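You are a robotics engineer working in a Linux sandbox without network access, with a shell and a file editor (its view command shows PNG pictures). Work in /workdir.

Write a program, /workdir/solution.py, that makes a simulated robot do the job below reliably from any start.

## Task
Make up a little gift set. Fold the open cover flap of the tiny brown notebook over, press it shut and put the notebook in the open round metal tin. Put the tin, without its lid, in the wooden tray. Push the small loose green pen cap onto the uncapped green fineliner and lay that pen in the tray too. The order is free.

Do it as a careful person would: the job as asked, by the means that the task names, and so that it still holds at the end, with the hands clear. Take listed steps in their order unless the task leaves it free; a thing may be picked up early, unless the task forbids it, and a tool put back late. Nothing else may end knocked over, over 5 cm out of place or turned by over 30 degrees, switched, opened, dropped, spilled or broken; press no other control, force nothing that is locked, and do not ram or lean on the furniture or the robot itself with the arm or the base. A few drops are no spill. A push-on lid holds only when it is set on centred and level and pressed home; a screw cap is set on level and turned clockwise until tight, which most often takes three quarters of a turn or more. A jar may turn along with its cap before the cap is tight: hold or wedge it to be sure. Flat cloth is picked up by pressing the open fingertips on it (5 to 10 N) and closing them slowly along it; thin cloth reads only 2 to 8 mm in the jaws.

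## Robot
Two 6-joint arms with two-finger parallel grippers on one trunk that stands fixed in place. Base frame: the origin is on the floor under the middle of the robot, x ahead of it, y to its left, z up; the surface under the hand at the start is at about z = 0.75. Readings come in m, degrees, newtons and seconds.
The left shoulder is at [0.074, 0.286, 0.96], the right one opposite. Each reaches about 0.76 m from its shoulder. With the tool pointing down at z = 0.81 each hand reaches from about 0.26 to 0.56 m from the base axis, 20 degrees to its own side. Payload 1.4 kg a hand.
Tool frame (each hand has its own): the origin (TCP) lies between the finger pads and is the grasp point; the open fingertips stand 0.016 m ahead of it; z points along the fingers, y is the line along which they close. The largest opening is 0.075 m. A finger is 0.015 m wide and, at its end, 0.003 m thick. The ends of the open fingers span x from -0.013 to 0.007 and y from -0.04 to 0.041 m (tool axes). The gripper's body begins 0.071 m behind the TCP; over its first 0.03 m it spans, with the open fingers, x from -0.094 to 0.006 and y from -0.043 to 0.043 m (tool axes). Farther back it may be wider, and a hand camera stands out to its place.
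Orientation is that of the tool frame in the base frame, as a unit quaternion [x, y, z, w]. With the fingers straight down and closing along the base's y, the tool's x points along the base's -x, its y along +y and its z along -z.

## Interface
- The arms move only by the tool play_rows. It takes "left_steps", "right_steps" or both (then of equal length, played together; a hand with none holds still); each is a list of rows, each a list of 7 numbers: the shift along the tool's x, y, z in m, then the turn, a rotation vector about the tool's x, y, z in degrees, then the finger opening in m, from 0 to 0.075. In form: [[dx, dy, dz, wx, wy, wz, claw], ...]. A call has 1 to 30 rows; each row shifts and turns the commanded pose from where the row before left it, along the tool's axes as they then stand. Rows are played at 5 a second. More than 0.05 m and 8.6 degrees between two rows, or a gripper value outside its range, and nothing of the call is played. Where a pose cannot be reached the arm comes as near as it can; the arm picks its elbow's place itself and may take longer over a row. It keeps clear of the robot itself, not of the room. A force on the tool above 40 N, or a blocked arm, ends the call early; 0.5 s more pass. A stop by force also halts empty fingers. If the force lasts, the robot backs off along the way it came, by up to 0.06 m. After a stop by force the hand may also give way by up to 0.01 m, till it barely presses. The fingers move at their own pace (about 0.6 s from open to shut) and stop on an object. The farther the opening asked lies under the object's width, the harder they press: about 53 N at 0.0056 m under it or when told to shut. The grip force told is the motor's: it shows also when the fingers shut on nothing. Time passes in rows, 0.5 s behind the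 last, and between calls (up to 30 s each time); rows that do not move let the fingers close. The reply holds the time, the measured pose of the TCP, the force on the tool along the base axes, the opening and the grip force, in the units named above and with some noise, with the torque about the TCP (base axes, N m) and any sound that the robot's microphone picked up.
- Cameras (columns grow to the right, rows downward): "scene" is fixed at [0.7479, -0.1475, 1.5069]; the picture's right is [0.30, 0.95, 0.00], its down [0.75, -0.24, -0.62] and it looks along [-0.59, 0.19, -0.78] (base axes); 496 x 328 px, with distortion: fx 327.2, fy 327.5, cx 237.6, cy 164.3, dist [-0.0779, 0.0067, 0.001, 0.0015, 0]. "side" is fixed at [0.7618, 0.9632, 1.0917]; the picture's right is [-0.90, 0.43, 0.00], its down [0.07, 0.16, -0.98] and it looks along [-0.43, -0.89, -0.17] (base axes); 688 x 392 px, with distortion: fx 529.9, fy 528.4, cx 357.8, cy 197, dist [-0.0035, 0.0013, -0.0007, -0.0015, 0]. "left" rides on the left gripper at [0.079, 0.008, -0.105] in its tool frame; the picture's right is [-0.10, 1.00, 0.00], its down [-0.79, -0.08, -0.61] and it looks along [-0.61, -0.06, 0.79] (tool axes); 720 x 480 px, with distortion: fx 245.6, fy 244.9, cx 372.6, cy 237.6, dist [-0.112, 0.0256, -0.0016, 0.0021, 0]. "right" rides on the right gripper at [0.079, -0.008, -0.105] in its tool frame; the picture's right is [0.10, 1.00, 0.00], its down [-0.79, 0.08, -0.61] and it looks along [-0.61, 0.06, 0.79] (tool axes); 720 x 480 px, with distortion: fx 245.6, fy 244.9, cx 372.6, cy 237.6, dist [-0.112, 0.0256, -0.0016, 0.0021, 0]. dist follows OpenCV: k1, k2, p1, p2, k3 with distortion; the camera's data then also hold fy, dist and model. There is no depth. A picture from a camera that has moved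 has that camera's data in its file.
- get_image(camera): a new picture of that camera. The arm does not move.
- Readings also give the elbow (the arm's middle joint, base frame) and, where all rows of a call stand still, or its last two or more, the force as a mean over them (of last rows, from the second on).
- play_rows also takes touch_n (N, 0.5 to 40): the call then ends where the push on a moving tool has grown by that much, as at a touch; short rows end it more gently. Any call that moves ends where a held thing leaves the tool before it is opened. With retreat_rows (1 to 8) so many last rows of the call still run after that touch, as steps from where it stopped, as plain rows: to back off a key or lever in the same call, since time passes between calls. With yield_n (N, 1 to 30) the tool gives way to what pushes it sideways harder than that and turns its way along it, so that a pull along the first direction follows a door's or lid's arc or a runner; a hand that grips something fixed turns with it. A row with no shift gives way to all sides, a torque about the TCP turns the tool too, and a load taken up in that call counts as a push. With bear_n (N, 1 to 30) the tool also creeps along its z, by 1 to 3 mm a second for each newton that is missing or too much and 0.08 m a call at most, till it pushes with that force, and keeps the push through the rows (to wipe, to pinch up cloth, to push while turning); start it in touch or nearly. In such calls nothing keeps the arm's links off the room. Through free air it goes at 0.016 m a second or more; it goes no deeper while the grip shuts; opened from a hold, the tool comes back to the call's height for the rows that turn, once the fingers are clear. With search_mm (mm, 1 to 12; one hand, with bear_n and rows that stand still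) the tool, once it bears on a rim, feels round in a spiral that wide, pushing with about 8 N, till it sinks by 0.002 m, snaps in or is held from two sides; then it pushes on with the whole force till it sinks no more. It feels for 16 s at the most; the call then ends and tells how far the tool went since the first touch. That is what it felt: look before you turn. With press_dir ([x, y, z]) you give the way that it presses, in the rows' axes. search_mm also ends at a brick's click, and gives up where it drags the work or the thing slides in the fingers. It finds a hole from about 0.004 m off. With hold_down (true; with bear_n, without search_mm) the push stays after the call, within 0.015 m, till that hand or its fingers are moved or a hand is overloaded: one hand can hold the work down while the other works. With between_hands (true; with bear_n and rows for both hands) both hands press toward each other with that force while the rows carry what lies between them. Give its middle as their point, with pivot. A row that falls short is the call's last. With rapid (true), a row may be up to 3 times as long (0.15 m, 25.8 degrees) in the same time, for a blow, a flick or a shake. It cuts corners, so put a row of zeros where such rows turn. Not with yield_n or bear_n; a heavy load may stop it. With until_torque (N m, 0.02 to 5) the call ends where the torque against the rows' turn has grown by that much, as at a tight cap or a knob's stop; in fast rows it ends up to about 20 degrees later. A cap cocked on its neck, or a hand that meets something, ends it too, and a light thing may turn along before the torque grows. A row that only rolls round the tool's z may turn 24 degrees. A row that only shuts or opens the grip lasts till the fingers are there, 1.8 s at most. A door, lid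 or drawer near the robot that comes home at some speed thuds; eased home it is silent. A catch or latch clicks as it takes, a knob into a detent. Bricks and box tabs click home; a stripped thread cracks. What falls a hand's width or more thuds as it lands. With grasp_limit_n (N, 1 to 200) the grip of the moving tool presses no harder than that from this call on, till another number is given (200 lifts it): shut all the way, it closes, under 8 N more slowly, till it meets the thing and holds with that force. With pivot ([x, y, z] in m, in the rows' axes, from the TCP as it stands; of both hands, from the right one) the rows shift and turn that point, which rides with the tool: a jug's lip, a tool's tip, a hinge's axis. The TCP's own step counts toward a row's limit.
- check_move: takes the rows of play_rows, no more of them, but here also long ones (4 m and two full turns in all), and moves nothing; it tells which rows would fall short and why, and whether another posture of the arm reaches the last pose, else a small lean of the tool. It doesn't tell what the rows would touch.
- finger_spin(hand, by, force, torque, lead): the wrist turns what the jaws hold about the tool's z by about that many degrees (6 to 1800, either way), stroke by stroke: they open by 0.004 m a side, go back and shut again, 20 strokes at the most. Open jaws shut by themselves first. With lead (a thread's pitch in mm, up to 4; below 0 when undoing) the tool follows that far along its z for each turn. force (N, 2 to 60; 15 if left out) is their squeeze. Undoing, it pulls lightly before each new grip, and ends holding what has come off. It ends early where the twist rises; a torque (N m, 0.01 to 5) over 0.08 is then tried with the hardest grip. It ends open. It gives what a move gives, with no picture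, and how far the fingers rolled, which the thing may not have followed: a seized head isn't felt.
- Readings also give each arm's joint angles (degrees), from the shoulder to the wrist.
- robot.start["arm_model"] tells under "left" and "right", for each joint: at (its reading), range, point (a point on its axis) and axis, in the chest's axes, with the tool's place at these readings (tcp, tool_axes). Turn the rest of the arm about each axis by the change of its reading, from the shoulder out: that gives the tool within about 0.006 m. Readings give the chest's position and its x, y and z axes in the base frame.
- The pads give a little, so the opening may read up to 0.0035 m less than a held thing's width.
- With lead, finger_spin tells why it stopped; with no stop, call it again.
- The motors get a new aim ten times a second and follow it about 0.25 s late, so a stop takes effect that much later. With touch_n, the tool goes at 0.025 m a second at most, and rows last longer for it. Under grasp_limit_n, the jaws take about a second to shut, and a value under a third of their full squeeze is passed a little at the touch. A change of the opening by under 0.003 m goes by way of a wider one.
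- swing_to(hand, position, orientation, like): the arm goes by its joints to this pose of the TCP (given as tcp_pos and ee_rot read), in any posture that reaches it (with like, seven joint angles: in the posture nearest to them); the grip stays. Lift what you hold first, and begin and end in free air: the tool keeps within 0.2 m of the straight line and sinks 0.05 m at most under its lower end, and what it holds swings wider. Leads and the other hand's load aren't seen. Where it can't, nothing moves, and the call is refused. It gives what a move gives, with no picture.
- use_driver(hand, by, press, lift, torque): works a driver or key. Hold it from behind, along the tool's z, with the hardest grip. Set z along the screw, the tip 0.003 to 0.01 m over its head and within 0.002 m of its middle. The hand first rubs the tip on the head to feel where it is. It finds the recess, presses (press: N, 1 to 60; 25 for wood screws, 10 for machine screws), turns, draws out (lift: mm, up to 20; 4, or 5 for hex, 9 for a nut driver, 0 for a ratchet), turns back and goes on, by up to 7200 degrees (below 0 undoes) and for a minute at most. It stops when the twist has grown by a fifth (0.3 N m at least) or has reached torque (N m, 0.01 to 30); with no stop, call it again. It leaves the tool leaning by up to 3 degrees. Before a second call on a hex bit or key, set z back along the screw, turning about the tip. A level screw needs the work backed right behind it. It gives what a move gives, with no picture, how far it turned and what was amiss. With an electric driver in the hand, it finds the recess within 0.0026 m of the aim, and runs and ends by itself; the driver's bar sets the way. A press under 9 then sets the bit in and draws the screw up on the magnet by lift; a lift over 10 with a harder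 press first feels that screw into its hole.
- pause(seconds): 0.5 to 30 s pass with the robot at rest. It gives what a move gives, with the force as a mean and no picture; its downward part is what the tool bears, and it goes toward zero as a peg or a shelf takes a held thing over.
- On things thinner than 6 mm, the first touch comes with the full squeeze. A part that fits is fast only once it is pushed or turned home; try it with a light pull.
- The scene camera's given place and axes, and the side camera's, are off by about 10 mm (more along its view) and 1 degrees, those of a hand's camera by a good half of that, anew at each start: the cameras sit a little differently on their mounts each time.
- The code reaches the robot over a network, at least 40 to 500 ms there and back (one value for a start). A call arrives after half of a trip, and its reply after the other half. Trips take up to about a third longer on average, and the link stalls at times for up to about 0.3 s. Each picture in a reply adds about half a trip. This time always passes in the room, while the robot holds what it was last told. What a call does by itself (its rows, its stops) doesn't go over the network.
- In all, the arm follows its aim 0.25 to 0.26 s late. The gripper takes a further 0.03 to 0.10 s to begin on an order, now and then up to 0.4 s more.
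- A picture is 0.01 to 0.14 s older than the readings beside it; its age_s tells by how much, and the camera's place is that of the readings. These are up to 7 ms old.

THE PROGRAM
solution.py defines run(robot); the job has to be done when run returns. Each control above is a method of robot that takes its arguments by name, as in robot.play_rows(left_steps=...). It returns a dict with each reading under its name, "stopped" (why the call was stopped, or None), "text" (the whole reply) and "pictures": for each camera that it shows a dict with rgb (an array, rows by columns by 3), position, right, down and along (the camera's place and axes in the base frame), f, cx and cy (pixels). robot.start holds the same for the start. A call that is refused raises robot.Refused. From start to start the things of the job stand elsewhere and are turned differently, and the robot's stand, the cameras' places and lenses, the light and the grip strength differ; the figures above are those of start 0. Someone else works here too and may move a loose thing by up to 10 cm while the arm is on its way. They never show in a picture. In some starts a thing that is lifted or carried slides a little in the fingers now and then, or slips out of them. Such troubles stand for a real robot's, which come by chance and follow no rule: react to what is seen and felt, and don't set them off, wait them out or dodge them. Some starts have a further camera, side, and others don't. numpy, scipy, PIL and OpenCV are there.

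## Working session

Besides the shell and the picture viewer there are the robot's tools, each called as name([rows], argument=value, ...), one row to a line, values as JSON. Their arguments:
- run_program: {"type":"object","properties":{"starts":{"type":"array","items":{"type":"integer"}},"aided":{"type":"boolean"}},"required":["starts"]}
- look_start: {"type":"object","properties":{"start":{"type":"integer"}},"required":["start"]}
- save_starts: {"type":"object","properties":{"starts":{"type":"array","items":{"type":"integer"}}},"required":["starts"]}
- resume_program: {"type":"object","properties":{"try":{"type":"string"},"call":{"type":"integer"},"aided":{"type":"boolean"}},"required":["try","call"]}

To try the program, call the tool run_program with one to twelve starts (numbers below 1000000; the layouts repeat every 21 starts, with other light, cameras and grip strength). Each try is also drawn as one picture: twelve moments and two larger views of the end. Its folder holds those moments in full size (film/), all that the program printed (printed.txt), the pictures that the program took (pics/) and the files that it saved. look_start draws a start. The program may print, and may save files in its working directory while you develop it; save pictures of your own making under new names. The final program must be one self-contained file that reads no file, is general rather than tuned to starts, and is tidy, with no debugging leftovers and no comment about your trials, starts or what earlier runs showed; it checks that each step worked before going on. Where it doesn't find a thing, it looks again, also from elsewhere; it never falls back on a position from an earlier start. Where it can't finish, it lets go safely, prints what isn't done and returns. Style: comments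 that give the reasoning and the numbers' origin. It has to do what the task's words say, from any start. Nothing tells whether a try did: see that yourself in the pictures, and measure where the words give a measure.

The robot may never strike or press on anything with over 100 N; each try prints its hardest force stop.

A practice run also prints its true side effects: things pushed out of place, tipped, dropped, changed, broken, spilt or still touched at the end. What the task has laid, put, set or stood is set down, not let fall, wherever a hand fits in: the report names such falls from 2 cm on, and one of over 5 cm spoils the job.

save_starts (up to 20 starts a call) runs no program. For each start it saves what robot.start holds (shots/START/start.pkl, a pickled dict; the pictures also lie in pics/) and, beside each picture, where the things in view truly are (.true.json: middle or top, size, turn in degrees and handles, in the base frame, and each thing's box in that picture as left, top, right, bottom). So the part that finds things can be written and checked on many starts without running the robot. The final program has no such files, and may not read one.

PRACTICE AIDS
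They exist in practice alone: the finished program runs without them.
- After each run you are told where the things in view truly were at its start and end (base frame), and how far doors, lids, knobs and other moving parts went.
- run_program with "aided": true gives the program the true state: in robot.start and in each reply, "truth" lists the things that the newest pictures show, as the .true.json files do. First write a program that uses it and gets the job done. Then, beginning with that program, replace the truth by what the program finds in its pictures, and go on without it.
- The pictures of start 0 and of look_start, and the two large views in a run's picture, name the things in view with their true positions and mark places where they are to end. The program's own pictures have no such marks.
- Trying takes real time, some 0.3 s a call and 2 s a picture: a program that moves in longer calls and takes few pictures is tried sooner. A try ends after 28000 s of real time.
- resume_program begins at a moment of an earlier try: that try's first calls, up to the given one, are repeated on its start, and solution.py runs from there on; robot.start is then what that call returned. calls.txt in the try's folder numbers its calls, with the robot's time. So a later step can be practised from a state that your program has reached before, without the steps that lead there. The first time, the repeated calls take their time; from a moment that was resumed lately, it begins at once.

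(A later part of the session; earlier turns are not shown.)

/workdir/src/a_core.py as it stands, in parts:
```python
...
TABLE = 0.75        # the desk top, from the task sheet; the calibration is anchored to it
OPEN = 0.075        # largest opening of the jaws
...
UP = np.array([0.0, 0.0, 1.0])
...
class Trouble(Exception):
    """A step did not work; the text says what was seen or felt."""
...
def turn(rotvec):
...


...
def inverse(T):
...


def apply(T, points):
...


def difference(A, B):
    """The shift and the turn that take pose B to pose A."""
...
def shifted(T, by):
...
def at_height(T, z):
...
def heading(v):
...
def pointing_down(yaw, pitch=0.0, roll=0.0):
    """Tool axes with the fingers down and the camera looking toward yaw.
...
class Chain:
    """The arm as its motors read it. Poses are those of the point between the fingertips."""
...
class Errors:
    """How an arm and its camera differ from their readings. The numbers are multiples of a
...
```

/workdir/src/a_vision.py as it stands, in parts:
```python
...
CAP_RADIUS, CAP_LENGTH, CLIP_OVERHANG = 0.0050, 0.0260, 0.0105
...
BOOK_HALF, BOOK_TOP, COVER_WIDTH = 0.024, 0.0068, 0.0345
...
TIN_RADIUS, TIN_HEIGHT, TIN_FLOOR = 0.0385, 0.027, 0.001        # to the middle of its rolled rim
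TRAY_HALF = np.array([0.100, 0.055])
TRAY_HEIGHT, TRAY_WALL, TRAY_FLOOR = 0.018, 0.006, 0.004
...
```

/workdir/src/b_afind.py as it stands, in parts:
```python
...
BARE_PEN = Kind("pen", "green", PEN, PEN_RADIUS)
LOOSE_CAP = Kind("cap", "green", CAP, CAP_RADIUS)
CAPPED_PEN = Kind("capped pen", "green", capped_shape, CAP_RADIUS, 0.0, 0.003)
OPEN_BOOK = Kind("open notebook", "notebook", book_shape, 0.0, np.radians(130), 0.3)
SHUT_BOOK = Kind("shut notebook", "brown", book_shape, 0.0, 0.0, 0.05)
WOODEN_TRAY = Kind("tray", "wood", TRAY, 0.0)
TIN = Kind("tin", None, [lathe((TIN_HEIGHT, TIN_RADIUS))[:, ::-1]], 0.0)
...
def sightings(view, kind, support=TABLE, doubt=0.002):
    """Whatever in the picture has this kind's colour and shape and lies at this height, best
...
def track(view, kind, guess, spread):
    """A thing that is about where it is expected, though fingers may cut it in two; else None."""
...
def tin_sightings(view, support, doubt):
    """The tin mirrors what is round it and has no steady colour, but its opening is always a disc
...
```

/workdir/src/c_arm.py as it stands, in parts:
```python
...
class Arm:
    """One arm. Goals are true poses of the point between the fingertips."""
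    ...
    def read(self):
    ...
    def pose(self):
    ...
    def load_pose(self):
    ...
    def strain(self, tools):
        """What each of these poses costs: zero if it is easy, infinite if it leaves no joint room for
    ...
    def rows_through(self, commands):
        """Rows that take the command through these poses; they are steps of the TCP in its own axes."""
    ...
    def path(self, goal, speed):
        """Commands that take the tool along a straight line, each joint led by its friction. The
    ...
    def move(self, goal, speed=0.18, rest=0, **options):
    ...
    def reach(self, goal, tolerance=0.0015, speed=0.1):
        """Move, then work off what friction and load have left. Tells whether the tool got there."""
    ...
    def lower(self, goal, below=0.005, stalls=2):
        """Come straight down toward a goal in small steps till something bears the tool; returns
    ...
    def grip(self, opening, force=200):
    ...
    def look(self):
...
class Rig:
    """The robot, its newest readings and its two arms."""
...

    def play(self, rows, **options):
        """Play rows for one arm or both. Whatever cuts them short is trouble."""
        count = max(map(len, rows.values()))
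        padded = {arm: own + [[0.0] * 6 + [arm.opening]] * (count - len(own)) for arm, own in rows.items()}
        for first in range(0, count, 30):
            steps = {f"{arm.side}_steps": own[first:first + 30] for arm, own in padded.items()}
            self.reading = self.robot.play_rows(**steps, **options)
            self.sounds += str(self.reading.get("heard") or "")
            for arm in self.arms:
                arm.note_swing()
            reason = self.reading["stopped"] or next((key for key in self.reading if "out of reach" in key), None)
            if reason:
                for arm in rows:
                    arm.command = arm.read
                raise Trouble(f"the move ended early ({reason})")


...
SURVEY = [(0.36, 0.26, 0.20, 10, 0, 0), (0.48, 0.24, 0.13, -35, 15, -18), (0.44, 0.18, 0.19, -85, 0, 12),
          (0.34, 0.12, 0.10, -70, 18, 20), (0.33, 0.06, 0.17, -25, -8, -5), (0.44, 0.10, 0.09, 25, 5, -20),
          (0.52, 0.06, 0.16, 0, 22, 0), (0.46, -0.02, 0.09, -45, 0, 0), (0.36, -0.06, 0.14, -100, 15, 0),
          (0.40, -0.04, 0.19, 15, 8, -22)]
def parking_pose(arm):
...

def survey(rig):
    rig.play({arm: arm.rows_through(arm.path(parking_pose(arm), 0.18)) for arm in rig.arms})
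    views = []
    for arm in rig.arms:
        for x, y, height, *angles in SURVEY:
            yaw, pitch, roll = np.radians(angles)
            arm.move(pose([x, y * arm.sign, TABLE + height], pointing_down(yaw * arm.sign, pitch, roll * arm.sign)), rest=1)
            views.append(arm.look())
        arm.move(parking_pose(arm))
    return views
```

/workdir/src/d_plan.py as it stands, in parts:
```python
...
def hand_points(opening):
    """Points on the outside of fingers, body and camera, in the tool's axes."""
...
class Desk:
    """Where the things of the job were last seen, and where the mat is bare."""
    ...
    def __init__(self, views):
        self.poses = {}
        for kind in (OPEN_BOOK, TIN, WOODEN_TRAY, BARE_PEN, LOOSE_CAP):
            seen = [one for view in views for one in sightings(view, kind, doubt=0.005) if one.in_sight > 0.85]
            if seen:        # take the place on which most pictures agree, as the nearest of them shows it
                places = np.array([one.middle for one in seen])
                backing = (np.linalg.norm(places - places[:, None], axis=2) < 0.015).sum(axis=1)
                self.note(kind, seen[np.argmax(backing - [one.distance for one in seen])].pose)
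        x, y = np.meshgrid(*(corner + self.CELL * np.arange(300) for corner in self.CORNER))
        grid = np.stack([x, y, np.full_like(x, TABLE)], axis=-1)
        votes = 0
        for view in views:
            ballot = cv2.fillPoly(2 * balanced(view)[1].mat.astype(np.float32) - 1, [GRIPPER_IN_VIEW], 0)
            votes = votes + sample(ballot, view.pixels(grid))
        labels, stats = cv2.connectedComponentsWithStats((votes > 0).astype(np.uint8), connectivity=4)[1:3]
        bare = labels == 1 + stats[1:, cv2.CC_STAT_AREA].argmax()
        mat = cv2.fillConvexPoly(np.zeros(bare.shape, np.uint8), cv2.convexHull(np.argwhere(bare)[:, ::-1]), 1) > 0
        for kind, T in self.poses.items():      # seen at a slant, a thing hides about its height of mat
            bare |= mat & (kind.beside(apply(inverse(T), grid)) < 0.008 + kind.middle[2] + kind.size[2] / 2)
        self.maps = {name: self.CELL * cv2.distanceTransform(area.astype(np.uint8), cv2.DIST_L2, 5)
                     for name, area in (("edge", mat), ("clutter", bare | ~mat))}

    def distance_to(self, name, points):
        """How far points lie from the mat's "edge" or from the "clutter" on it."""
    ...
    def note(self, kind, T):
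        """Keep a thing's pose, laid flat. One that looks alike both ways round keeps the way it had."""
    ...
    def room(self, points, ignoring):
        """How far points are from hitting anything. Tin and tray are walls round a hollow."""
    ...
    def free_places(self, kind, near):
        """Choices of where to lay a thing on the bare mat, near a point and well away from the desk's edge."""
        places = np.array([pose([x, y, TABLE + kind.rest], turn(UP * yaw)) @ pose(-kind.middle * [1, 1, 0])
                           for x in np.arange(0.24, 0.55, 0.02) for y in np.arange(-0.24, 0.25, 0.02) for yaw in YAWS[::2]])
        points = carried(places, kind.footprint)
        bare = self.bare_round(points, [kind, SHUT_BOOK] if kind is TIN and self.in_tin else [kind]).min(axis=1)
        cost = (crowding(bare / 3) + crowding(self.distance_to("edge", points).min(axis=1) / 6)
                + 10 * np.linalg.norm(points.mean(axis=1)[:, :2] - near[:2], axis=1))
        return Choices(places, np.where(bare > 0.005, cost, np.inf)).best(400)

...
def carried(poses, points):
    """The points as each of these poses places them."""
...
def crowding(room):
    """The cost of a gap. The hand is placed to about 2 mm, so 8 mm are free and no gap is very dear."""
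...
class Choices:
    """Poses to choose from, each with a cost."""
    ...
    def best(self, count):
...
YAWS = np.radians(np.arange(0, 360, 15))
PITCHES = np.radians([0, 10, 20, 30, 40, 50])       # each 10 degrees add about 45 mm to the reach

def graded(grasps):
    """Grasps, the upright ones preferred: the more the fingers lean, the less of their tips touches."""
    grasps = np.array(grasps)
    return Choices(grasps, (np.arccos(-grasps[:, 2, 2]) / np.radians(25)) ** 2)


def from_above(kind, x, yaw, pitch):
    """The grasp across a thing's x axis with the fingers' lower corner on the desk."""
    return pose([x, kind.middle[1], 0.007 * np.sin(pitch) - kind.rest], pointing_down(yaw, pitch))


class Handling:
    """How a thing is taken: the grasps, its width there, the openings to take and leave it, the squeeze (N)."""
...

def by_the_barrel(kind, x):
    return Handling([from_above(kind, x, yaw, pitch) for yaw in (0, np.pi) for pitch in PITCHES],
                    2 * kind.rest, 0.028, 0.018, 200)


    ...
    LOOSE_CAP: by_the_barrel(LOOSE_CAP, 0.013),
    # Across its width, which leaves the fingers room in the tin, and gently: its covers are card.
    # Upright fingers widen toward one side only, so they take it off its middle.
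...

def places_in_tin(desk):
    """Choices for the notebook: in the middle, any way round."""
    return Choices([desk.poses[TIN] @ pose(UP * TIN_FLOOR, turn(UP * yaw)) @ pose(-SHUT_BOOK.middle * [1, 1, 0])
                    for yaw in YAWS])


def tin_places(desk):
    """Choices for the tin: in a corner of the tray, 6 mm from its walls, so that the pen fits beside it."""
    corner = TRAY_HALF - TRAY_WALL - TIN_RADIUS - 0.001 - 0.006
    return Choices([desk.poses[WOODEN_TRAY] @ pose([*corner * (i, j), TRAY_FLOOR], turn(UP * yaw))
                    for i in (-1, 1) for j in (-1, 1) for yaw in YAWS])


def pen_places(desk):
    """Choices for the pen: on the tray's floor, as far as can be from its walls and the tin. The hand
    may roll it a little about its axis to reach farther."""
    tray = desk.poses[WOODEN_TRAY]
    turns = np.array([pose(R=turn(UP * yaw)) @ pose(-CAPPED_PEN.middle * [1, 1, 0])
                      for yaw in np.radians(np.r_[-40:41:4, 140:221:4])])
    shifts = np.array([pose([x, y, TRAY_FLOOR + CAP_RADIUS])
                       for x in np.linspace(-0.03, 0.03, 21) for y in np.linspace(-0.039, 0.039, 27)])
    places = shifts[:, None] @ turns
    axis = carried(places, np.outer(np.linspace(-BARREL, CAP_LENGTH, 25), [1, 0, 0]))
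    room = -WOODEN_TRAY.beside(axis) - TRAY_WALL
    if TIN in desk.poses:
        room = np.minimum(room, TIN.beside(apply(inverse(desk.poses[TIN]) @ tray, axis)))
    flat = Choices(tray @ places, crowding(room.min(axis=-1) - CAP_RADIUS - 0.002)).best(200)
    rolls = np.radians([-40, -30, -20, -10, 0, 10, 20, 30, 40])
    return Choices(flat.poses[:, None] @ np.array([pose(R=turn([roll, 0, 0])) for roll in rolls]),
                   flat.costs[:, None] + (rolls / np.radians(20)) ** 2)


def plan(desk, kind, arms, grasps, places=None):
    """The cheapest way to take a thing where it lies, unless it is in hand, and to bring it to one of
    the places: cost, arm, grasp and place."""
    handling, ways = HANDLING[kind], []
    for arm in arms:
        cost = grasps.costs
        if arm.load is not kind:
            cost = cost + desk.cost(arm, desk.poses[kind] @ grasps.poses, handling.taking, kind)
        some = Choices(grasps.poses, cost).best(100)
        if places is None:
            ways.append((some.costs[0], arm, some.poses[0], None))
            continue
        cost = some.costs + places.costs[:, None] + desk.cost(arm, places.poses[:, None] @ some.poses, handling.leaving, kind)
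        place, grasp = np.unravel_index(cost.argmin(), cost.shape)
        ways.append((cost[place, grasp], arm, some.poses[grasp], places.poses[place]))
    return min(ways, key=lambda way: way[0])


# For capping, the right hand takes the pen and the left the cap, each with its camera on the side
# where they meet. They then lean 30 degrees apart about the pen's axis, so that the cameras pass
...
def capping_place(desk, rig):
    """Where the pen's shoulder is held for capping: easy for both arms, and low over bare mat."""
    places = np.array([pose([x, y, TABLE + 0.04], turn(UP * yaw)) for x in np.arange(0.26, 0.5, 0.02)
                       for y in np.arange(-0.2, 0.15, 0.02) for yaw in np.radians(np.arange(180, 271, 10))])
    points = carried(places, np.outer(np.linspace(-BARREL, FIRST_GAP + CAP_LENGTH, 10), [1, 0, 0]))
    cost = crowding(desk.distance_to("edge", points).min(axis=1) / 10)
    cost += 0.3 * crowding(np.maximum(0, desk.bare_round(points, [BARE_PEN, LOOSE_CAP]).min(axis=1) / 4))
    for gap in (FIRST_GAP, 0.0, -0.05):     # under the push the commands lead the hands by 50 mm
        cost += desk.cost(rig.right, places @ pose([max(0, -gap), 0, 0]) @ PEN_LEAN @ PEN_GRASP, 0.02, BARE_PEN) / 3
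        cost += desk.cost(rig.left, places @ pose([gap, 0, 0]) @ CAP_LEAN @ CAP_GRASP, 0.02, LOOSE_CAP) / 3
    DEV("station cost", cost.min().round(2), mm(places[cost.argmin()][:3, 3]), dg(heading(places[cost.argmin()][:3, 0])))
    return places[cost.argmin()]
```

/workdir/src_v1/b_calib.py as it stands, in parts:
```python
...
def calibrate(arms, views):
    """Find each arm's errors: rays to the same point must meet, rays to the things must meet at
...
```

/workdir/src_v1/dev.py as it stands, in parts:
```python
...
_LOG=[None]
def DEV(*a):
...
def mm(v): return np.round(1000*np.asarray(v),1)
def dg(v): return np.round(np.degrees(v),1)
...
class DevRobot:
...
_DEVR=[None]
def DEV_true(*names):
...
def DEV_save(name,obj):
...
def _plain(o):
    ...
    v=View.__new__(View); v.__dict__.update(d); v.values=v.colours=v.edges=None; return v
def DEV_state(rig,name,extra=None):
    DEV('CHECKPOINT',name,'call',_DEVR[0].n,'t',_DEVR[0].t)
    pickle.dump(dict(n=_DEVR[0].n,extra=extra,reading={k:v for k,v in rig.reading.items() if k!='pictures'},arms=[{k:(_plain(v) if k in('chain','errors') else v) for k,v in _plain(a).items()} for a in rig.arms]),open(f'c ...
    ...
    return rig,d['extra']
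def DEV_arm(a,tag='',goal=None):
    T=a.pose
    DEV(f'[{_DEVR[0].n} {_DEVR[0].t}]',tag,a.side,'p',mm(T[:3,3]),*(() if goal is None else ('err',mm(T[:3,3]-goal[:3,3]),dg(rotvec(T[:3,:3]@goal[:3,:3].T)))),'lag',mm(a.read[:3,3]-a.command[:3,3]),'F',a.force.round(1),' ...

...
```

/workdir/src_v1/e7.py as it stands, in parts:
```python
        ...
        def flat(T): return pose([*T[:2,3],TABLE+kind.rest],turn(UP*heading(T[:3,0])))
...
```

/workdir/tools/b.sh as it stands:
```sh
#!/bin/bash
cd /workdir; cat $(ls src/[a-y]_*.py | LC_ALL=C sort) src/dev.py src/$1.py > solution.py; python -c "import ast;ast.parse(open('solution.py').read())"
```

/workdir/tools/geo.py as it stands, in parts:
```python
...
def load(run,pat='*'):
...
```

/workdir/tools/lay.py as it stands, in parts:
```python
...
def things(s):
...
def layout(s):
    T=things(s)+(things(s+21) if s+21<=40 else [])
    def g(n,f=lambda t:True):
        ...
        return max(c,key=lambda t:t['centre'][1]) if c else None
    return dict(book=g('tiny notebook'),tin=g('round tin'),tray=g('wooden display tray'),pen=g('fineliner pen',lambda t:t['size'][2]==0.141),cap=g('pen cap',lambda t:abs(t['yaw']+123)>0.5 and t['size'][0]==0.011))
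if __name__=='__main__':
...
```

View /workdir/v/a.png

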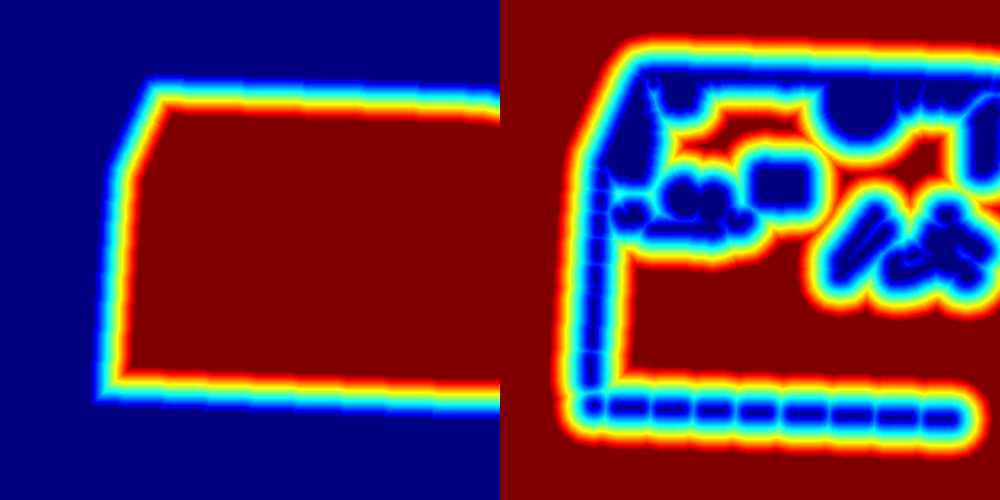

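```bash
cd /workdir && python - <<'E'
s=open('src/d_plan.py').read()
s=s.replace('''        self.maps = {name: self.CELL * cv2.distanceTransform(area.astype(np.uint8), cv2.DIST_L2, 5)
                     for name, area in (("edge", mat), ("clutter", bare | ~mat))}
''','''        self.maps = {"edge": self.depth(mat)}
        self.maps["clutter"] = self.depth(bare | (self.maps["edge"] < 0.02))     # the mat's edge is ragged

    def depth(self, area):
        return self.CELL * cv2.distanceTransform(area.astype(np.uint8), cv2.DIST_L2, 5)
''')
s=s.replace("np.arccos(-grasps[:, 2, 2])","np.arcsin(grasps[:, 2, 0])")
a=s.index('def by_the_barrel'); b=s.index('    # Across its width')
s=s[:a]+'''def by_the_barrel(kind, *places):
    """Gripped at the first of these places along it, near its middle, unless another is much easier."""
    handling = Handling([from_above(kind, x, yaw, pitch) for x in places for yaw in (0, np.pi) for pitch in PITCHES],
                        2 * kind.rest, 0.026, 0.017, 200)
    handling.grasps.costs = handling.grasps.costs + 100 * np.abs(handling.grasps.poses[:, 0, 3] - places[0])
    return handling


HANDLING = {
    BARE_PEN: by_the_barrel(BARE_PEN, -0.05, -0.02, -0.07, -0.09),
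    CAPPED_PEN: by_the_barrel(CAPPED_PEN, -0.042, -0.025, -0.06, -0.08),
    LOOSE_CAP: by_the_barrel(LOOSE_CAP, 0.013),
'''+s[b:]
s=s.replace("PITCHES = np.radians([0, 10, 20, 30, 40, 50]) ","PITCHES = np.radians([-10, 0, 10, 20, 30, 40, 50]) ")
s=s.replace("0.007 * np.sin(pitch) - kind.rest","0.007 * max(0, np.sin(pitch)) - kind.rest")
s=s.replace("def places_in_tin","def book_places")
s=s.replace('''    """Choices for the tin: in a corner of the tray, 6 mm from its walls, so that the pen fits beside it."""
    corner = TRAY_HALF - TRAY_WALL - TIN_RADIUS - 0.001 - 0.006''','''    """Choices for the tin: snug in a corner of the tray, or the pen would not fit beside it."""
    corner = TRAY_HALF - TRAY_WALL - TIN_RADIUS''')
s=s.replace("crowding(room.min(axis=-1) - CAP_RADIUS - 0.002)).best(200)","2 * crowding(room.min(axis=-1) - CAP_RADIUS)).best(150)")
s=s.replace("flat.costs[:, None] + (rolls","flat.costs[:, None] - flat.costs[0] + (rolls")
a=s.index('def plan(desk'); b=s.index('# For capping')
s=s[:a]+'''def placing_costs(desk, kind, arm, grasps, places):
    """What it costs to set a thing down: one row for each place, one column for each grasp."""
    return places.costs[:, None] + desk.cost(arm, places.poses[:, None] @ grasps, HANDLING[kind].leaving, kind)


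def ways_to(desk, kind, arms, places):
    """For each arm its grasps, each with the cost of the best place that it can bring the thing to."""
    grasps = HANDLING[kind].grasps
    return {arm: Choices(grasps.poses, grasps.costs + placing_costs(desk, kind, arm, grasps.poses, places).min(axis=0))
            for arm in arms}


def taking_costs(desk, kind, arm, grasps, places):
    """What it costs to take a thing up and go on: one row for each place, one column for each grasp."""
    return grasps.costs + desk.cost(arm, places[:, None] @ grasps.poses, HANDLING[kind].taking, kind)


def cheapest(desk, kind, ways):
    """The cost, the arm and the grasp of the best of these ways from where the thing lies."""
    costs = {arm: taking_costs(desk, kind, arm, grasps, desk.poses[kind][None])[0] for arm, grasps in ways.items()}
    arm = min(costs, key=lambda arm: costs[arm].min())
    return costs[arm].min(), arm, ways[arm].poses[costs[arm].argmin()]


def stopovers(desk, kind, ways, near):
    """Choices of where to lay a thing on the mat so that one of these ways is open from there."""
    places = desk.free_places(kind, near)
    onward = [taking_costs(desk, kind, arm, grasps.best(40), places.poses).min(axis=1) for arm, grasps in ways.items()]
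    return Choices(places.poses, places.costs + np.min(onward, axis=0)).best(200)


'''+s[b:]
s=s.replace("return Choices(places, np.where(bare > 0.005, cost, np.inf)).best(400)","return Choices(places, np.where(bare > 0.005, cost, np.inf)).best(2500)")
s=s.replace('''    cost = crowding(desk.distance_to("edge", points).min(axis=1) / 10)
''','''    cost = crowding(desk.distance_to("edge", points).min(axis=1) / 10) + 3 * np.abs(places[:, 1, 3])
''')
open('src/d_plan.py','w').write(s)
E
cat > src/f_job.py <<'E'
# ---------------------------------------------------------------- handling things

HOVER = 0.05            # an empty hand looks, and travels, this far over what it is going to touch
CARRY = 0.040           # a load's underside: over the tin's rim, yet a fall from there does no harm


def raised(T, by):
    return shifted(T, UP * by)


def differs(A, B, shift, angle):
    change = difference(A, B)
    return np.linalg.norm(change[:2]) > shift or np.linalg.norm(change[3:]) > np.radians(angle)


class Worker:
    """Finds, takes and sets down things."""

    def __init__(self, rig, desk):
        self.rig, self.desk = rig, desk

    def park(self, arm):
        if not arm.load and differs(arm.pose, parking_pose(arm), 0.03, 15):
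            self.rise(arm, TABLE + 0.08)
            arm.move(parking_pose(arm))

    @staticmethod
    def rise(arm, height):
        if arm.pose[2, 3] < height - 0.008:
            arm.move(at_height(arm.pose, height), 0.06)

    def travel(self, arm, goal):
        """Bring an empty hand to a pose, over everything on the way and with the other hand out of it."""
        self.park(self.rig.other(arm))
        if differs(arm.pose, goal, 0.015, 15):
            self.rise(arm, TABLE + HOVER)
        arm.move(goal, 0.15, rest=1)

    def spot(self, view, kind):
        """Note where a picture shows a thing. One that isn't where it was must be in full sight."""
        known, seen = self.desk.poses.get(kind), None
        if known is not None and kind is not TIN:
            seen = track(view, kind, known, [0.01, 0.01, 0.0015, 1.0 * (kind in (LOOSE_CAP, CAPPED_PEN)), 0, 0.1])
        if not seen or seen.score < 0.8 or seen.in_sight < 0.4:
            support = TABLE if known is None else known[2, 3] - kind.rest
            seen = next((one for one in sightings(view, kind, support, 0.005) if one.in_sight > 0.9 and
                         (known is None or np.linalg.norm(one.middle - apply(known, kind.middle)) < 0.22)), None)
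        DEV_spot(view, kind, seen, known)
        if seen:
            self.desk.note(kind, seen.pose)
        return seen

    def look_at(self, point, height=0.09):
        """A picture of a place by a free hand. The camera sees best what lies straight under it."""
        tools = np.array([pose([*point[:2], TABLE], pointing_down(yaw, pitch)) @ pose([-0.02, 0, -height])
                          for pitch in PITCHES[1:] for yaw in YAWS])
        costs = {arm: arm.strain(tools) + graded(tools).costs + np.linalg.norm(tools - arm.pose, axis=(1, 2))
                 + crowding(self.desk.room(carried(tools, hand_points(OPEN)), None).min(axis=1))
                 + 5 * np.linalg.norm(arm.pose[:2, 3] - point[:2]) for arm in self.rig.arms if not arm.load}
        arm = min(costs, key=lambda arm: costs[arm].min())
        if np.isfinite(costs[arm].min()):
            self.rise(arm, TABLE + HOVER)
            arm.opening = OPEN
            self.travel(arm, tools[costs[arm].argmin()])
        return arm.look()

    def search(self, point):
        """Pictures of a place from near and from higher up, then of the whole desk."""
        if point is not None:
            yield self.look_at(point)
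            yield self.look_at(point, 0.17)
        for arm in self.rig.arms:
            for goal in survey_poses(arm):
                self.rise(arm, TABLE + 0.08)
                arm.opening = OPEN
                self.travel(arm, goal)
                yield arm.look()

    def find(self, *kinds):
        """Look for a thing, which may be in any of these states, till it is seen."""
        if any(arm.load for arm in self.rig.arms):
            raise Trouble(f"the {kinds[0].name} is not where it was")
        last = next((apply(self.desk.poses[kind], kind.middle) for kind in kinds if kind in self.desk.poses), None)
        for view in self.search(last):
            for kind in kinds:
                seen = self.spot(view, kind)
                if seen:
                    for other in set(kinds) - {kind}:
                        self.desk.poses.pop(other, None)
                    return seen
        raise Trouble(f"the {kinds[0].name} is nowhere to be seen")

    def approach(self, kind, ways):
        """Bring the open fingers close over a thing by the cheapest way, following it if it was moved."""
        desk = self.desk
        for _ in range(5):
            cost, arm, grasp = cheapest(desk, kind, ways())
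            DEV("take", kind.name, arm.side, "cost", cost.round(2), "at", mm(grasp[:3, 3]), "pitch", dg(np.arcsin(-grasp[2, 0])))
            if not np.isfinite(cost):
                raise Trouble(f"no hand can take the {kind.name} where it lies")
            planned = desk.poses[kind]
            self.rise(arm, TABLE + HOVER)
            arm.opening = HANDLING[kind].taking
            self.travel(arm, raised(planned @ grasp, HOVER))
            if not self.spot(arm.look(), kind):
                self.find(kind)
            elif not differs(desk.poses[kind], planned, 0.015, 12):
                planned = desk.poses[kind]
                arm.reach(raised(planned @ grasp, 0.022), 0.003)
                if self.spot(arm.look(), kind) and not differs(desk.poses[kind], planned, 0.007, 10):
                    return arm, grasp
        raise Trouble(f"the {kind.name} was not seen twice in one place")

    def take(self, kind, ways):
        """Pick a thing up; returns the arm that holds it."""
        handling = HANDLING[kind]
        arm, grasp = self.approach(kind, ways)
        goal = self.desk.poses[kind] @ grasp
        short = arm.lower(goal, below=-0.001 if kind is TIN else 0.005)
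        if short > 0.008:
            raise Trouble(f"the fingers met something on their way down to the {kind.name}")
        arm.grip(0.0, handling.squeeze)
        DEV_arm(arm, "gripped", goal)
        # The pads give by up to 3.5 mm, so the tin's thin wall cannot be felt: it is looked for below.
        if not -0.004 < arm.width - handling.width < 0.005:
            raise Trouble(f"the fingers closed to {1000 * arm.width:.0f} mm, not on the {kind.name}")
        # The fingers have centred the thing between them; along them and in height it is where it lay.
        lack = apply(inverse(goal), arm.pose[:3, 3]) * [1, 0, 1]
        arm.load, arm.grasp = kind, grasp @ pose(lack)
        self.lift(arm)
        self.check_load(arm, arm.look())
        return arm

    def lift(self, arm):
        self.rise(arm, arm.pose[2, 3] + TABLE + CARRY + arm.load.rest - arm.load_pose[2, 3])

    def check_load(self, arm, view):
        """See that a load is still in the fingers, and how it has slid."""
        DEV_true(*DEV_NAMES[arm.load.name])
        DEV("   load at", mm(apply(arm.load_pose, arm.load.middle)))
        if arm.load is TIN:
            seen = tin_sightings(view, arm.load_pose[2, 3], 0.005)
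            DEV([(mm(one.pose[:3, 3]), one.score) for one in seen])
        else:
            track(view, arm.load, arm.load_pose, [0.004, 0.004, 0.002, 0.5 * (arm.load is not SHUT_BOOK), 0.1, 0.03])

    def put(self, arm, choices, *containers):
        """Set a load down at the best of the places that choices() gives, and draw the hand back."""
        desk, kind = self.desk, arm.load
        self.park(self.rig.other(arm))
        for _ in range(4):
            places = choices()
            costs = placing_costs(desk, kind, arm, arm.grasp, places)[:, 0]
            if not np.isfinite(costs.min()):
                raise Trouble(f"the {arm.side} hand cannot bring the {kind.name} to its place")
            place = places.poses[costs.argmin()]
            DEV("put", kind.name, "cost", costs.min().round(2), mm(place[:3, 3]), dg(heading(place[:3, 0])), "roll", dg(np.arcsin(place[2, 1])))
            self.lift(arm)
            arm.move(at_height(place, TABLE + CARRY + kind.rest) @ arm.grasp, 0.1, rest=1)
            view, before = arm.look(), dict(desk.poses)
            self.check_load(arm, view)
            for container in containers:
                self.spot(view, container)
            if not any(differs(desk.poses[one], before[one], 0.008, 5) for one in containers):
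                break
        if containers:
            place = desk.poses[containers[0]] @ inverse(before[containers[0]]) @ place
        first = place
        if kind is TIN and containers:      # down well clear of the tray's walls, then along the floor into the corner
            tray = desk.poses[WOODEN_TRAY]
            outward = tray[:3, :3] @ (np.sign(apply(inverse(tray), place[:3, 3])) * [1, 1, 0])
            first, place = shifted(place, -0.01 * outward), shifted(place, 0.002 * outward)
        arm.reach(at_height(first, TABLE + CARRY + kind.rest - 0.003) @ arm.grasp)
        short = arm.lower(first @ arm.grasp)
        DEV_arm(arm, "down", first @ arm.grasp); arm.look(); DEV_true(*DEV_NAMES[kind.name])
        if short > 0.009:
            raise Trouble(f"the {kind.name} met something {1000 * short:.0f} mm over its place")
        if first is not place:
            arm.reach(raised(place, short + 0.002) @ arm.grasp, speed=0.03)
            arm.lower(raised(place, short) @ arm.grasp, stalls=1)
            DEV_arm(arm, "slid", place @ arm.grasp); arm.look(); DEV_true(*DEV_NAMES[kind.name], "wooden display tray")
        self.let_go(arm)

    def let_go(self, arm):
        kind = arm.load
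        self.desk.note(kind, arm.load_pose)
        arm.load = None
        arm.grip(HANDLING[kind].leaving)
        self.rise(arm, TABLE + HOVER + 0.01)

    def make_reachable(self, kind, ways):
        """If none of these ways is good from where a thing lies, lay it where one is."""
        desk = self.desk
        direct = cheapest(desk, kind, ways())[0]
        if direct > 8:
            places = stopovers(desk, kind, ways(), apply(desk.poses[kind], kind.middle))
            detours = ways_to(desk, kind, self.rig.arms, places)
            DEV("detour", kind.name, direct, cheapest(desk, kind, detours)[0])
            if cheapest(desk, kind, detours)[0] + 4 < direct:
                self.put(self.take(kind, lambda: detours), lambda: places)

    def transfer(self, kind, choices, *containers):
        def ways():
            return ways_to(self.desk, kind, self.rig.arms, choices(self.desk))

        self.make_reachable(kind, ways)
        self.put(self.take(kind, ways), lambda: choices(self.desk), *containers)


E
python - <<'E'
s=open('src/c_arm.py').read()
a=s.index('def survey(rig):')
s=s[:a]+'''def survey_poses(arm):
    for x, y, height, *angles in SURVEY:
        yaw, pitch, roll = np.radians(angles)
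        yield pose([x, y * arm.sign, TABLE + height], pointing_down(yaw * arm.sign, pitch, roll * arm.sign))


def survey(rig):
    rig.play({arm: arm.rows_through(arm.path(parking_pose(arm), 0.18)) for arm in rig.arms})
    views = []
    for arm in rig.arms:
        for goal in survey_poses(arm):
            arm.move(goal, rest=1)
            views.append(arm.look())
        arm.move(parking_pose(arm))
    return views


'''
s=s.replace('''    def play(self, rows, **options):
        """Play rows for one''','''    def other(self, arm):
        return self.right if arm is self.left else self.left

    def play(self, rows, **options):
        """Play rows for one''')
open('src/c_arm.py','w').write(s)
s=open('src/dev.py').read()
a=s.index('def DEV_state('); b=s.index('def DEV_arm(')
s=s[:a]+'''def _kinds(): return {k.name:k for k in globals().values() if isinstance(k,Kind)}
DEV_NAMES={'pen':['fineliner pen'],'cap':['pen cap'],'capped pen':['fineliner pen','pen cap'],'tin':['round tin'],'tray':['wooden display tray'],'shut notebook':['tiny notebook','tiny notebook cover'],'open notebook':['tiny notebook','tiny notebook cover']}
def DEV_state(rig,name,desk=None):
    DEV('CHECKPOINT',name,'call',_DEVR[0].n,'t',_DEVR[0].t)
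    extra=desk and dict(_plain(desk),poses={k.name:T for k,T in desk.poses.items()})
    pickle.dump(dict(n=_DEVR[0].n,extra=extra,reading={k:v for k,v in rig.reading.items() if k!='pictures'},arms=[{k:(_plain(v) if k in('chain','errors') else v.name if isinstance(v,Kind) else v) for k,v in _plain(a).items()} for a in rig.arms]),open(f'ck_{name}.pkl','wb'))
def DEV_restore(robot,path):
    d=pickle.load(open(path,'rb')); rig=Rig.__new__(Rig); rig.robot=robot; rig.reading=d['reading']; rig.arms=[]; rig.sounds=''
    for s in d['arms']:
        a=Arm.__new__(Arm); a.__dict__.update(s); a.rig=rig; a.load=_kinds().get(s.get('load'))
        a.chain=Chain.__new__(Chain); a.chain.__dict__.update(s['chain']); a.errors=Errors(); a.errors.__dict__.update(s['errors']); rig.arms.append(a)
    rig.left,rig.right=rig.arms
    if robot is not None: robot.n=d['n']
    desk=None
    if d['extra'] and 'poses' in d['extra']:
        desk=Desk.__new__(Desk); desk.__dict__.update(d['extra']); desk.poses={_kinds()[n]:T for n,T in desk.poses.items()}
    return rig,desk
def DEV_spot(view,kind,seen,known):
    if _LOG[0] is None: return
    DEV(f'   spot[{_DEVR[0].n}]',kind.name,'NOT SEEN' if not seen else f'{mm(seen.middle)} yaw {dg(heading(seen.pose[:3,0]))} sc {seen.score:.2f} {seen.in_sight:.2f} moved {None if known is None else mm(seen.middle-apply(known,kind.middle))}')
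'''+s[b:]
open('src/dev.py','w').write(s)
E
cat > src/g_steps.py <<'E'
# ---------------------------------------------------------------- the job

# The way of the shut fingertips in the notebook's frame: y, z (m) and their lean (degrees). They go
# under the leaning cover, push it upright without rising, which would lift the spine, and then
# follow its arc, 20 mm from the hinge.
FOLD = [(-0.058, 0.022, 35), (-0.04, 0.022, 35), (-0.016, 0.022, 35), (-0.006, 0.021, 28), (0.002, 0.017, 15), (0.006, 0.013, 0)]


class Job(Worker):
    def shut_notebook(self):
        desk = self.desk
        strokes = np.array([[pose([0, y, z], turn([np.radians(lean), 0, 0]) @ pointing_down(yaw, pitch)) @ pose([-0.003, 0, 0])
                             for y, z, lean in FOLD] for yaw in (0, np.pi) for pitch in PITCHES])
        for _ in range(4):
            book = desk.poses[OPEN_BOOK]
            costs = {arm: desk.cost(arm, book @ strokes, 0.0, OPEN_BOOK).max(axis=1) + graded(strokes[:, -1]).costs
                     for arm in self.rig.arms}
            arm = min(costs, key=lambda arm: costs[arm].min())
            DEV("fold", arm.side, costs[arm].round(1))
            if not np.isfinite(costs[arm].min()):
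                raise Trouble("no hand can get at the notebook's cover")
            stroke = strokes[costs[arm].argmin()]
            self.rise(arm, TABLE + HOVER)
            arm.opening = 0.0
            self.travel(arm, raised(book @ stroke[0], HOVER))
            if not self.spot(arm.look(), OPEN_BOOK):
                self.find(OPEN_BOOK)
            elif not differs(desk.poses[OPEN_BOOK], book, 0.015, 12):
                break
        book = desk.poses[OPEN_BOOK]
        arm.reach(book @ stroke[0], 0.002)
        for step in stroke[1:]:
            arm.move(book @ step, 0.03)
            DEV_arm(arm, "fold", book @ step)
        arm.lower(at_height(book @ stroke[-1], book[2, 3] + BOOK_TOP), stalls=5)       # presses with about 5 N
        self.rise(arm, TABLE + HOVER)
        desk.note(SHUT_BOOK, desk.poses.pop(OPEN_BOOK))


E
cat > src/e9.py <<'E'
def run(robot):
    robot=DevRobot(robot); rig=Rig(robot)
    try:
        views=survey(rig); DEV_save('survey',[_plain(v) for v in views])
        calibrate(rig.arms,views); desk=Desk(views); DEV({k.name:mm(apply(T,k.middle)) for k,T in desk.poses.items()}); DEV_state(rig,'calib',desk)
        job=Job(rig,desk)
        job.shut_notebook(); job.find(OPEN_BOOK,SHUT_BOOK); DEV_true(*DEV_NAMES['shut notebook']); DEV_state(rig,'fold',desk)
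        job.transfer(SHUT_BOOK,book_places,TIN); s=job.find(TIN); job.spot(s.view,SHUT_BOOK); DEV_true(*DEV_NAMES['shut notebook'],'round tin'); DEV_state(rig,'book',desk)
        job.transfer(TIN,tin_places,WOODEN_TRAY); s=job.find(WOODEN_TRAY); job.spot(s.view,TIN); DEV_true(*DEV_NAMES['shut notebook'],'round tin','wooden display tray'); DEV_state(rig,'tin',desk)
    except Exception: DEV(traceback.format_exc())
E
tools/b.sh e9
```

```text
(no output)
```

run_program(starts=[3,11,13], aided=true)

```text
start 3: the program ran to its end; ended at 193 s after 101 calls; force stops 0; side effects: book tin is still touched; picture: runs/015_start3/film.png
truly, at the start (base frame, m): tiny notebook cover middle [0.37, -0.113, 0.764], turned to 131.4 degrees (shut 0.0, open 180.0); tiny notebook middle [0.37, -0.084, 0.753], turned -90.0 degrees; round tin middle [0.263, 0.035, 0.764], turned 101.0 degrees; wooden display tray middle [0.515, 0.129, 0.759], turned 91.0 degrees; fineliner pen middle [0.269, 0.13, 0.755], turned -90.0 degrees; pen cap middle [0.341, 0.191, 0.756], turned -45.0 degrees; eighth tiny notebook leaf middle [0.37, -0.084, 0.756], turned to 0.0 degrees (shut 0.0, open 180.0); tiny notebook charm middle [0.401, -0.106, 0.755], turned to 0.0 degrees (shut -70.0, open 70.0); pen cap middle [0.575, -0.206, 0.756], turned -123.0 degrees; pen cap middle [0.578, -0.225, 0.756], turned -134.0 degrees; art brush middle [0.63, 0.2, 0.755], turned -90.0 degrees; fineliner pen middle [0.584, -0.247, 0.755], turned 45.0 degrees; pen cap middle [0.583, -0.266, 0.756], turned -150.0 degrees; twelfth tiny sketchbook leaf middle [0.555, -0.337, 0.759], turned to 6.8 degrees (shut 0.0, open 180.0); eleventh tiny sketchbook leaf middle [0.554, -0.337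, 0.758], turned to 4.7 degrees (shut 0.0, open 180.0); tiny sketchbook middle [0.555, -0.336, 0.753], turned -89.0 degrees
truly, at the end (base frame, m): tiny notebook cover middle [0.264, 0.041, 0.769], turned to -0.0 degrees (shut 0.0, open 180.0); tiny notebook middle [0.265, 0.042, 0.765], turned -2.0 degrees; round tin middle [0.265, 0.037, 0.763], turned 101.0 degrees; wooden display tray middle [0.515, 0.129, 0.759], turned 91.0 degrees; fineliner pen middle [0.269, 0.13, 0.755], turned -90.0 degrees; eighth tiny notebook leaf middle [0.265, 0.041, 0.767], turned to -0.0 degrees (shut 0.0, open 180.0); tiny notebook charm middle [0.285, 0.065, 0.781], turned to 70.0 degrees (shut -70.0, open 70.0); pen cap middle [0.341, 0.191, 0.756], turned -45.0 degrees; pen cap middle [0.575, -0.206, 0.756], turned -123.0 degrees; art brush middle [0.63, 0.2, 0.755], turned -90.0 degrees; pen cap middle [0.578, -0.225, 0.756], turned -134.0 degrees; paint dish middle [0.665, 0.05, 0.757], turned -90.0 degrees; fineliner pen middle [0.584, -0.247, 0.755], turned 45.0 degrees; paint dish middle [0.677, 0.112, 0.757], turned -90.0 degrees; pen cap middle [0.583, -0.266, 0.756], turned -150.0 degrees; paint dish middle [0.689, 0.174, 0.757], turned -90.0 degrees
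truly, parts that move: tiny notebook cover turns from 0 (shut) to 180 (open) degrees: 131.4 at the start, -0 to 131.4 on the way, -0 at the end; eighth tiny notebook leaf turns from 0 (shut) to 180 (open) degrees: 0 at the start, 0 to 0 on the way, -0 at the end; tiny notebook charm turns from -70 (shut) to 70 (open) degrees: 0 at the start, -70 to 70 on the way, 70 at the end; twelfth tiny sketchbook leaf turns from 0 (shut) to 180 (open) degrees: 6.8 at the start, 6.8 to 6.8 on the way, 6.8 at the end; eleventh tiny sketchbook leaf turns from 0 (shut) to 180 (open) degrees: 4.7 at the start, 4.7 to 4.7 on the way, 4.7 at the end; thirteenth tiny sketchbook leaf turns from 0 (shut) to 180 (open) degrees: 111 at the start, 111 to 111 on the way, 111 at the end; tiny sketchbook cover turns from 0 (shut) to 180 (open) degrees: 126.2 at the start, 126.2 to 126.2 on the way, 126.2 at the end; tenth tiny sketchbook leaf turns from 0 (shut) to 180 (open) degrees: 3.2 at the start, 3.2 to 3.2 on the way, 3.2 at the end

start 11: the program ran to its end; ended at 167 s after 96 calls; force stops 0; side effects: spare book is still touched; spare book cover is still touched; spare book does not stay where it was left; spare book cover does not stay where it was left; picture: runs/015_start11/film.png
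truly, at the start (base frame, m): tiny notebook cover middle [0.52, -0.163, 0.764], turned to 131.4 degrees (shut 0.0, open 180.0); tiny notebook middle [0.52, -0.134, 0.753], turned -90.0 degrees; round tin middle [0.416, -0.046, 0.764], turned -53.0 degrees; wooden display tray middle [0.618, 0.114, 0.759], turned -112.0 degrees; fineliner pen middle [0.419, 0.08, 0.755], turned -90.0 degrees; pen cap middle [0.491, 0.141, 0.756], turned -45.0 degrees; eighth tiny notebook leaf middle [0.52, -0.134, 0.756], turned to 0.0 degrees (shut 0.0, open 180.0)
truly, at the end (base frame, m): tiny notebook cover middle [0.419, -0.044, 0.771], turned to 13.6 degrees (shut 0.0, open 180.0); tiny notebook middle [0.422, -0.043, 0.763], turned -89.0 degrees; round tin middle [0.419, -0.046, 0.763], turned -54.0 degrees; wooden display tray middle [0.618, 0.114, 0.759], turned -112.0 degrees; fineliner pen middle [0.419, 0.08, 0.755], turned -90.0 degrees; eighth tiny notebook leaf middle [0.42, -0.044, 0.766], turned to -0.0 degrees (shut 0.0, open 180.0); tiny notebook charm middle [0.446, -0.063, 0.778], turned to 70.1 degrees (shut -70.0, open 70.0); pen cap middle [0.491, 0.141, 0.756], turned -45.0 degrees; pen cap middle [0.725, -0.256, 0.756], turned -123.0 degrees; pen cap middle [0.728, -0.275, 0.756], turned -134.0 degrees; fineliner pen middle [0.734, -0.297, 0.755], turned 45.0 degrees; paint dish middle [0.815, 0.0, 0.757], turned -90.0 degrees; art brush middle [0.78, 0.15, 0.755], turned -90.0 degrees; pen cap middle [0.733, -0.316, 0.756], turned -150.0 degrees; paint dish middle [0.827, 0.062, 0.757], turned -90.0 degrees; fineliner pen middle [0.772, -0.287, 0.755], turned -123.0 degrees
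truly, parts that move: tiny notebook cover turns from 0 (shut) to 180 (open) degrees: 131.4 at the start, -0 to 131.4 on the way, 13.6 at the end; eighth tiny notebook leaf turns from 0 (shut) to 180 (open) degrees: 0 at the start, 0 to 0 on the way, -0 at the end; tiny notebook charm turns from -70 (shut) to 70 (open) degrees: 0 at the start, -70 to 70.1 on the way, 70.1 at the end; thirteenth tiny sketchbook leaf turns from 0 (shut) to 180 (open) degrees: 111 at the start, 111 to 111 on the way, 111 at the end; fifth tiny notebook leaf turns from 0 (shut) to 180 (open) degrees: 0 at the start, 0 to 0 on the way, 0 at the end; third tiny notebook leaf turns from 0 (shut) to 180 (open) degrees: 0 at the start, 0 to 0 on the way, -0 at the end; twelfth tiny sketchbook leaf turns from 0 (shut) to 180 (open) degrees: 6.8 at the start, 6.8 to 6.8 on the way, 6.8 at the end; eleventh tiny sketchbook leaf turns from 0 (shut) to 180 (open) degrees: 4.7 at the start, 4.7 to 4.7 on the way, 4.7 at the end

start 13: the program ran to its end; ended at 203 s after 127 calls; force stops 0; side effects: book tin is still touched; picture: runs/015_start13/film.png
truly, at the start (base frame, m): tiny notebook cover middle [0.32, -0.163, 0.764], turned to 131.4 degrees (shut 0.0, open 180.0); tiny notebook middle [0.32, -0.134, 0.753], turned -90.0 degrees; round tin middle [0.266, -0.045, 0.764], turned -142.0 degrees; wooden display tray middle [0.492, 0.07, 0.759], turned -91.0 degrees; fineliner pen middle [0.219, 0.08, 0.755], turned -90.0 degrees; pen cap middle [0.291, 0.141, 0.756], turned -45.0 degrees; eighth tiny notebook leaf middle [0.32, -0.134, 0.756], turned to 0.0 degrees (shut 0.0, open 180.0); tiny notebook charm middle [0.351, -0.156, 0.755], turned to 0.0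 degrees (shut -70.0, open 70.0); pen cap middle [0.525, -0.256, 0.756], turned -123.0 degrees; pen cap middle [0.528, -0.275, 0.756], turned -134.0 degrees; fineliner pen middle [0.534, -0.297, 0.755], turned 45.0 degrees; pen cap middle [0.533, -0.316, 0.756], turned -150.0 degrees; art brush middle [0.58, 0.15, 0.755], turned -90.0 degrees; twelfth tiny sketchbook leaf middle [0.505, -0.387, 0.759], turned to 6.8 degrees (shut 0.0, open 180.0); eleventh tiny sketchbook leaf middle [0.504, -0.387, 0.758], turned to 4.7 degrees (shut 0.0, open 180.0); tenth tiny sketchbook leaf middle [0.505, -0.387, 0.757], turned to 3.2 degrees (shut 0.0, open 180.0)
truly, at the end (base frame, m): tiny notebook cover middle [0.522, 0.199, 0.781], turned to -0.0 degrees (shut 0.0, open 180.0); tiny notebook middle [0.522, 0.199, 0.777], turned 90.0 degrees; round tin middle [0.517, 0.2, 0.781], turned 75.0 degrees; wooden display tray middle [0.492, 0.07, 0.759], turned -91.0 degrees; fineliner pen middle [0.219, 0.08, 0.755], turned -90.0 degrees; tiny notebook charm middle [0.493, 0.22, 0.776], turned to -56.1 degrees (shut -70.0, open 70.0); eighth tiny notebook leaf middle [0.522, 0.2, 0.78], turned to -0.0 degrees (shut 0.0, open 180.0); art brush middle [0.58, 0.15, 0.755], turned -90.0 degrees; paint dish middle [0.639, 0.124, 0.757], turned -90.0 degrees; paint dish middle [0.627, 0.062, 0.757], turned -90.0 degrees; pen cap middle [0.291, 0.141, 0.756], turned -45.0 degrees; paint dish middle [0.615, 0.0, 0.757], turned -90.0 degrees; thirteenth tiny sketchbook leaf middle [0.505, -0.41, 0.769], turned to 111.0 degrees (shut 0.0, open 180.0); fourteenth tiny sketchbook leaf middle [0.505, -0.412, 0.768], turned to 114.0 degrees (shut 0.0, open 180.0); sponge middle [0.76,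 0.26, 0.766]; tiny sketchbook cover middle [0.505, -0.415, 0.766], turned to 126.2 degrees (shut 0.0, open 180.0)
truly, parts that move: tiny notebook cover turns from 0 (shut) to 180 (open) degrees: 131.4 at the start, -0 to 131.4 on the way, -0 at the end; eighth tiny notebook leaf turns from 0 (shut) to 180 (open) degrees: 0 at the start, 0 to 0 on the way, -0 at the end; tiny notebook charm turns from -70 (shut) to 70 (open) degrees: 0 at the start, -70 to 3.3 on the way, -56.1 at the end; twelfth tiny sketchbook leaf turns from 0 (shut) to 180 (open) degrees: 6.8 at the start, 6.8 to 6.8 on the way, 6.8 at the end; eleventh tiny sketchbook leaf turns from 0 (shut) to 180 (open) degrees: 4.7 at the start, 4.7 to 4.7 on the way, 4.7 at the end; tenth tiny sketchbook leaf turns from 0 (shut) to 180 (open) degrees: 3.2 at the start, 3.2 to 3.2 on the way, 3.2 at the end; thirteenth tiny sketchbook leaf turns from 0 (shut) to 180 (open) degrees: 111 at the start, 111 to 111 on the way, 111 at the end; tiny sketchbook cover turns from 0 (shut) to 180 (open) degrees: 126.2 at the start, 126.2 to 126.2 on the way, 126.2 at the end
```

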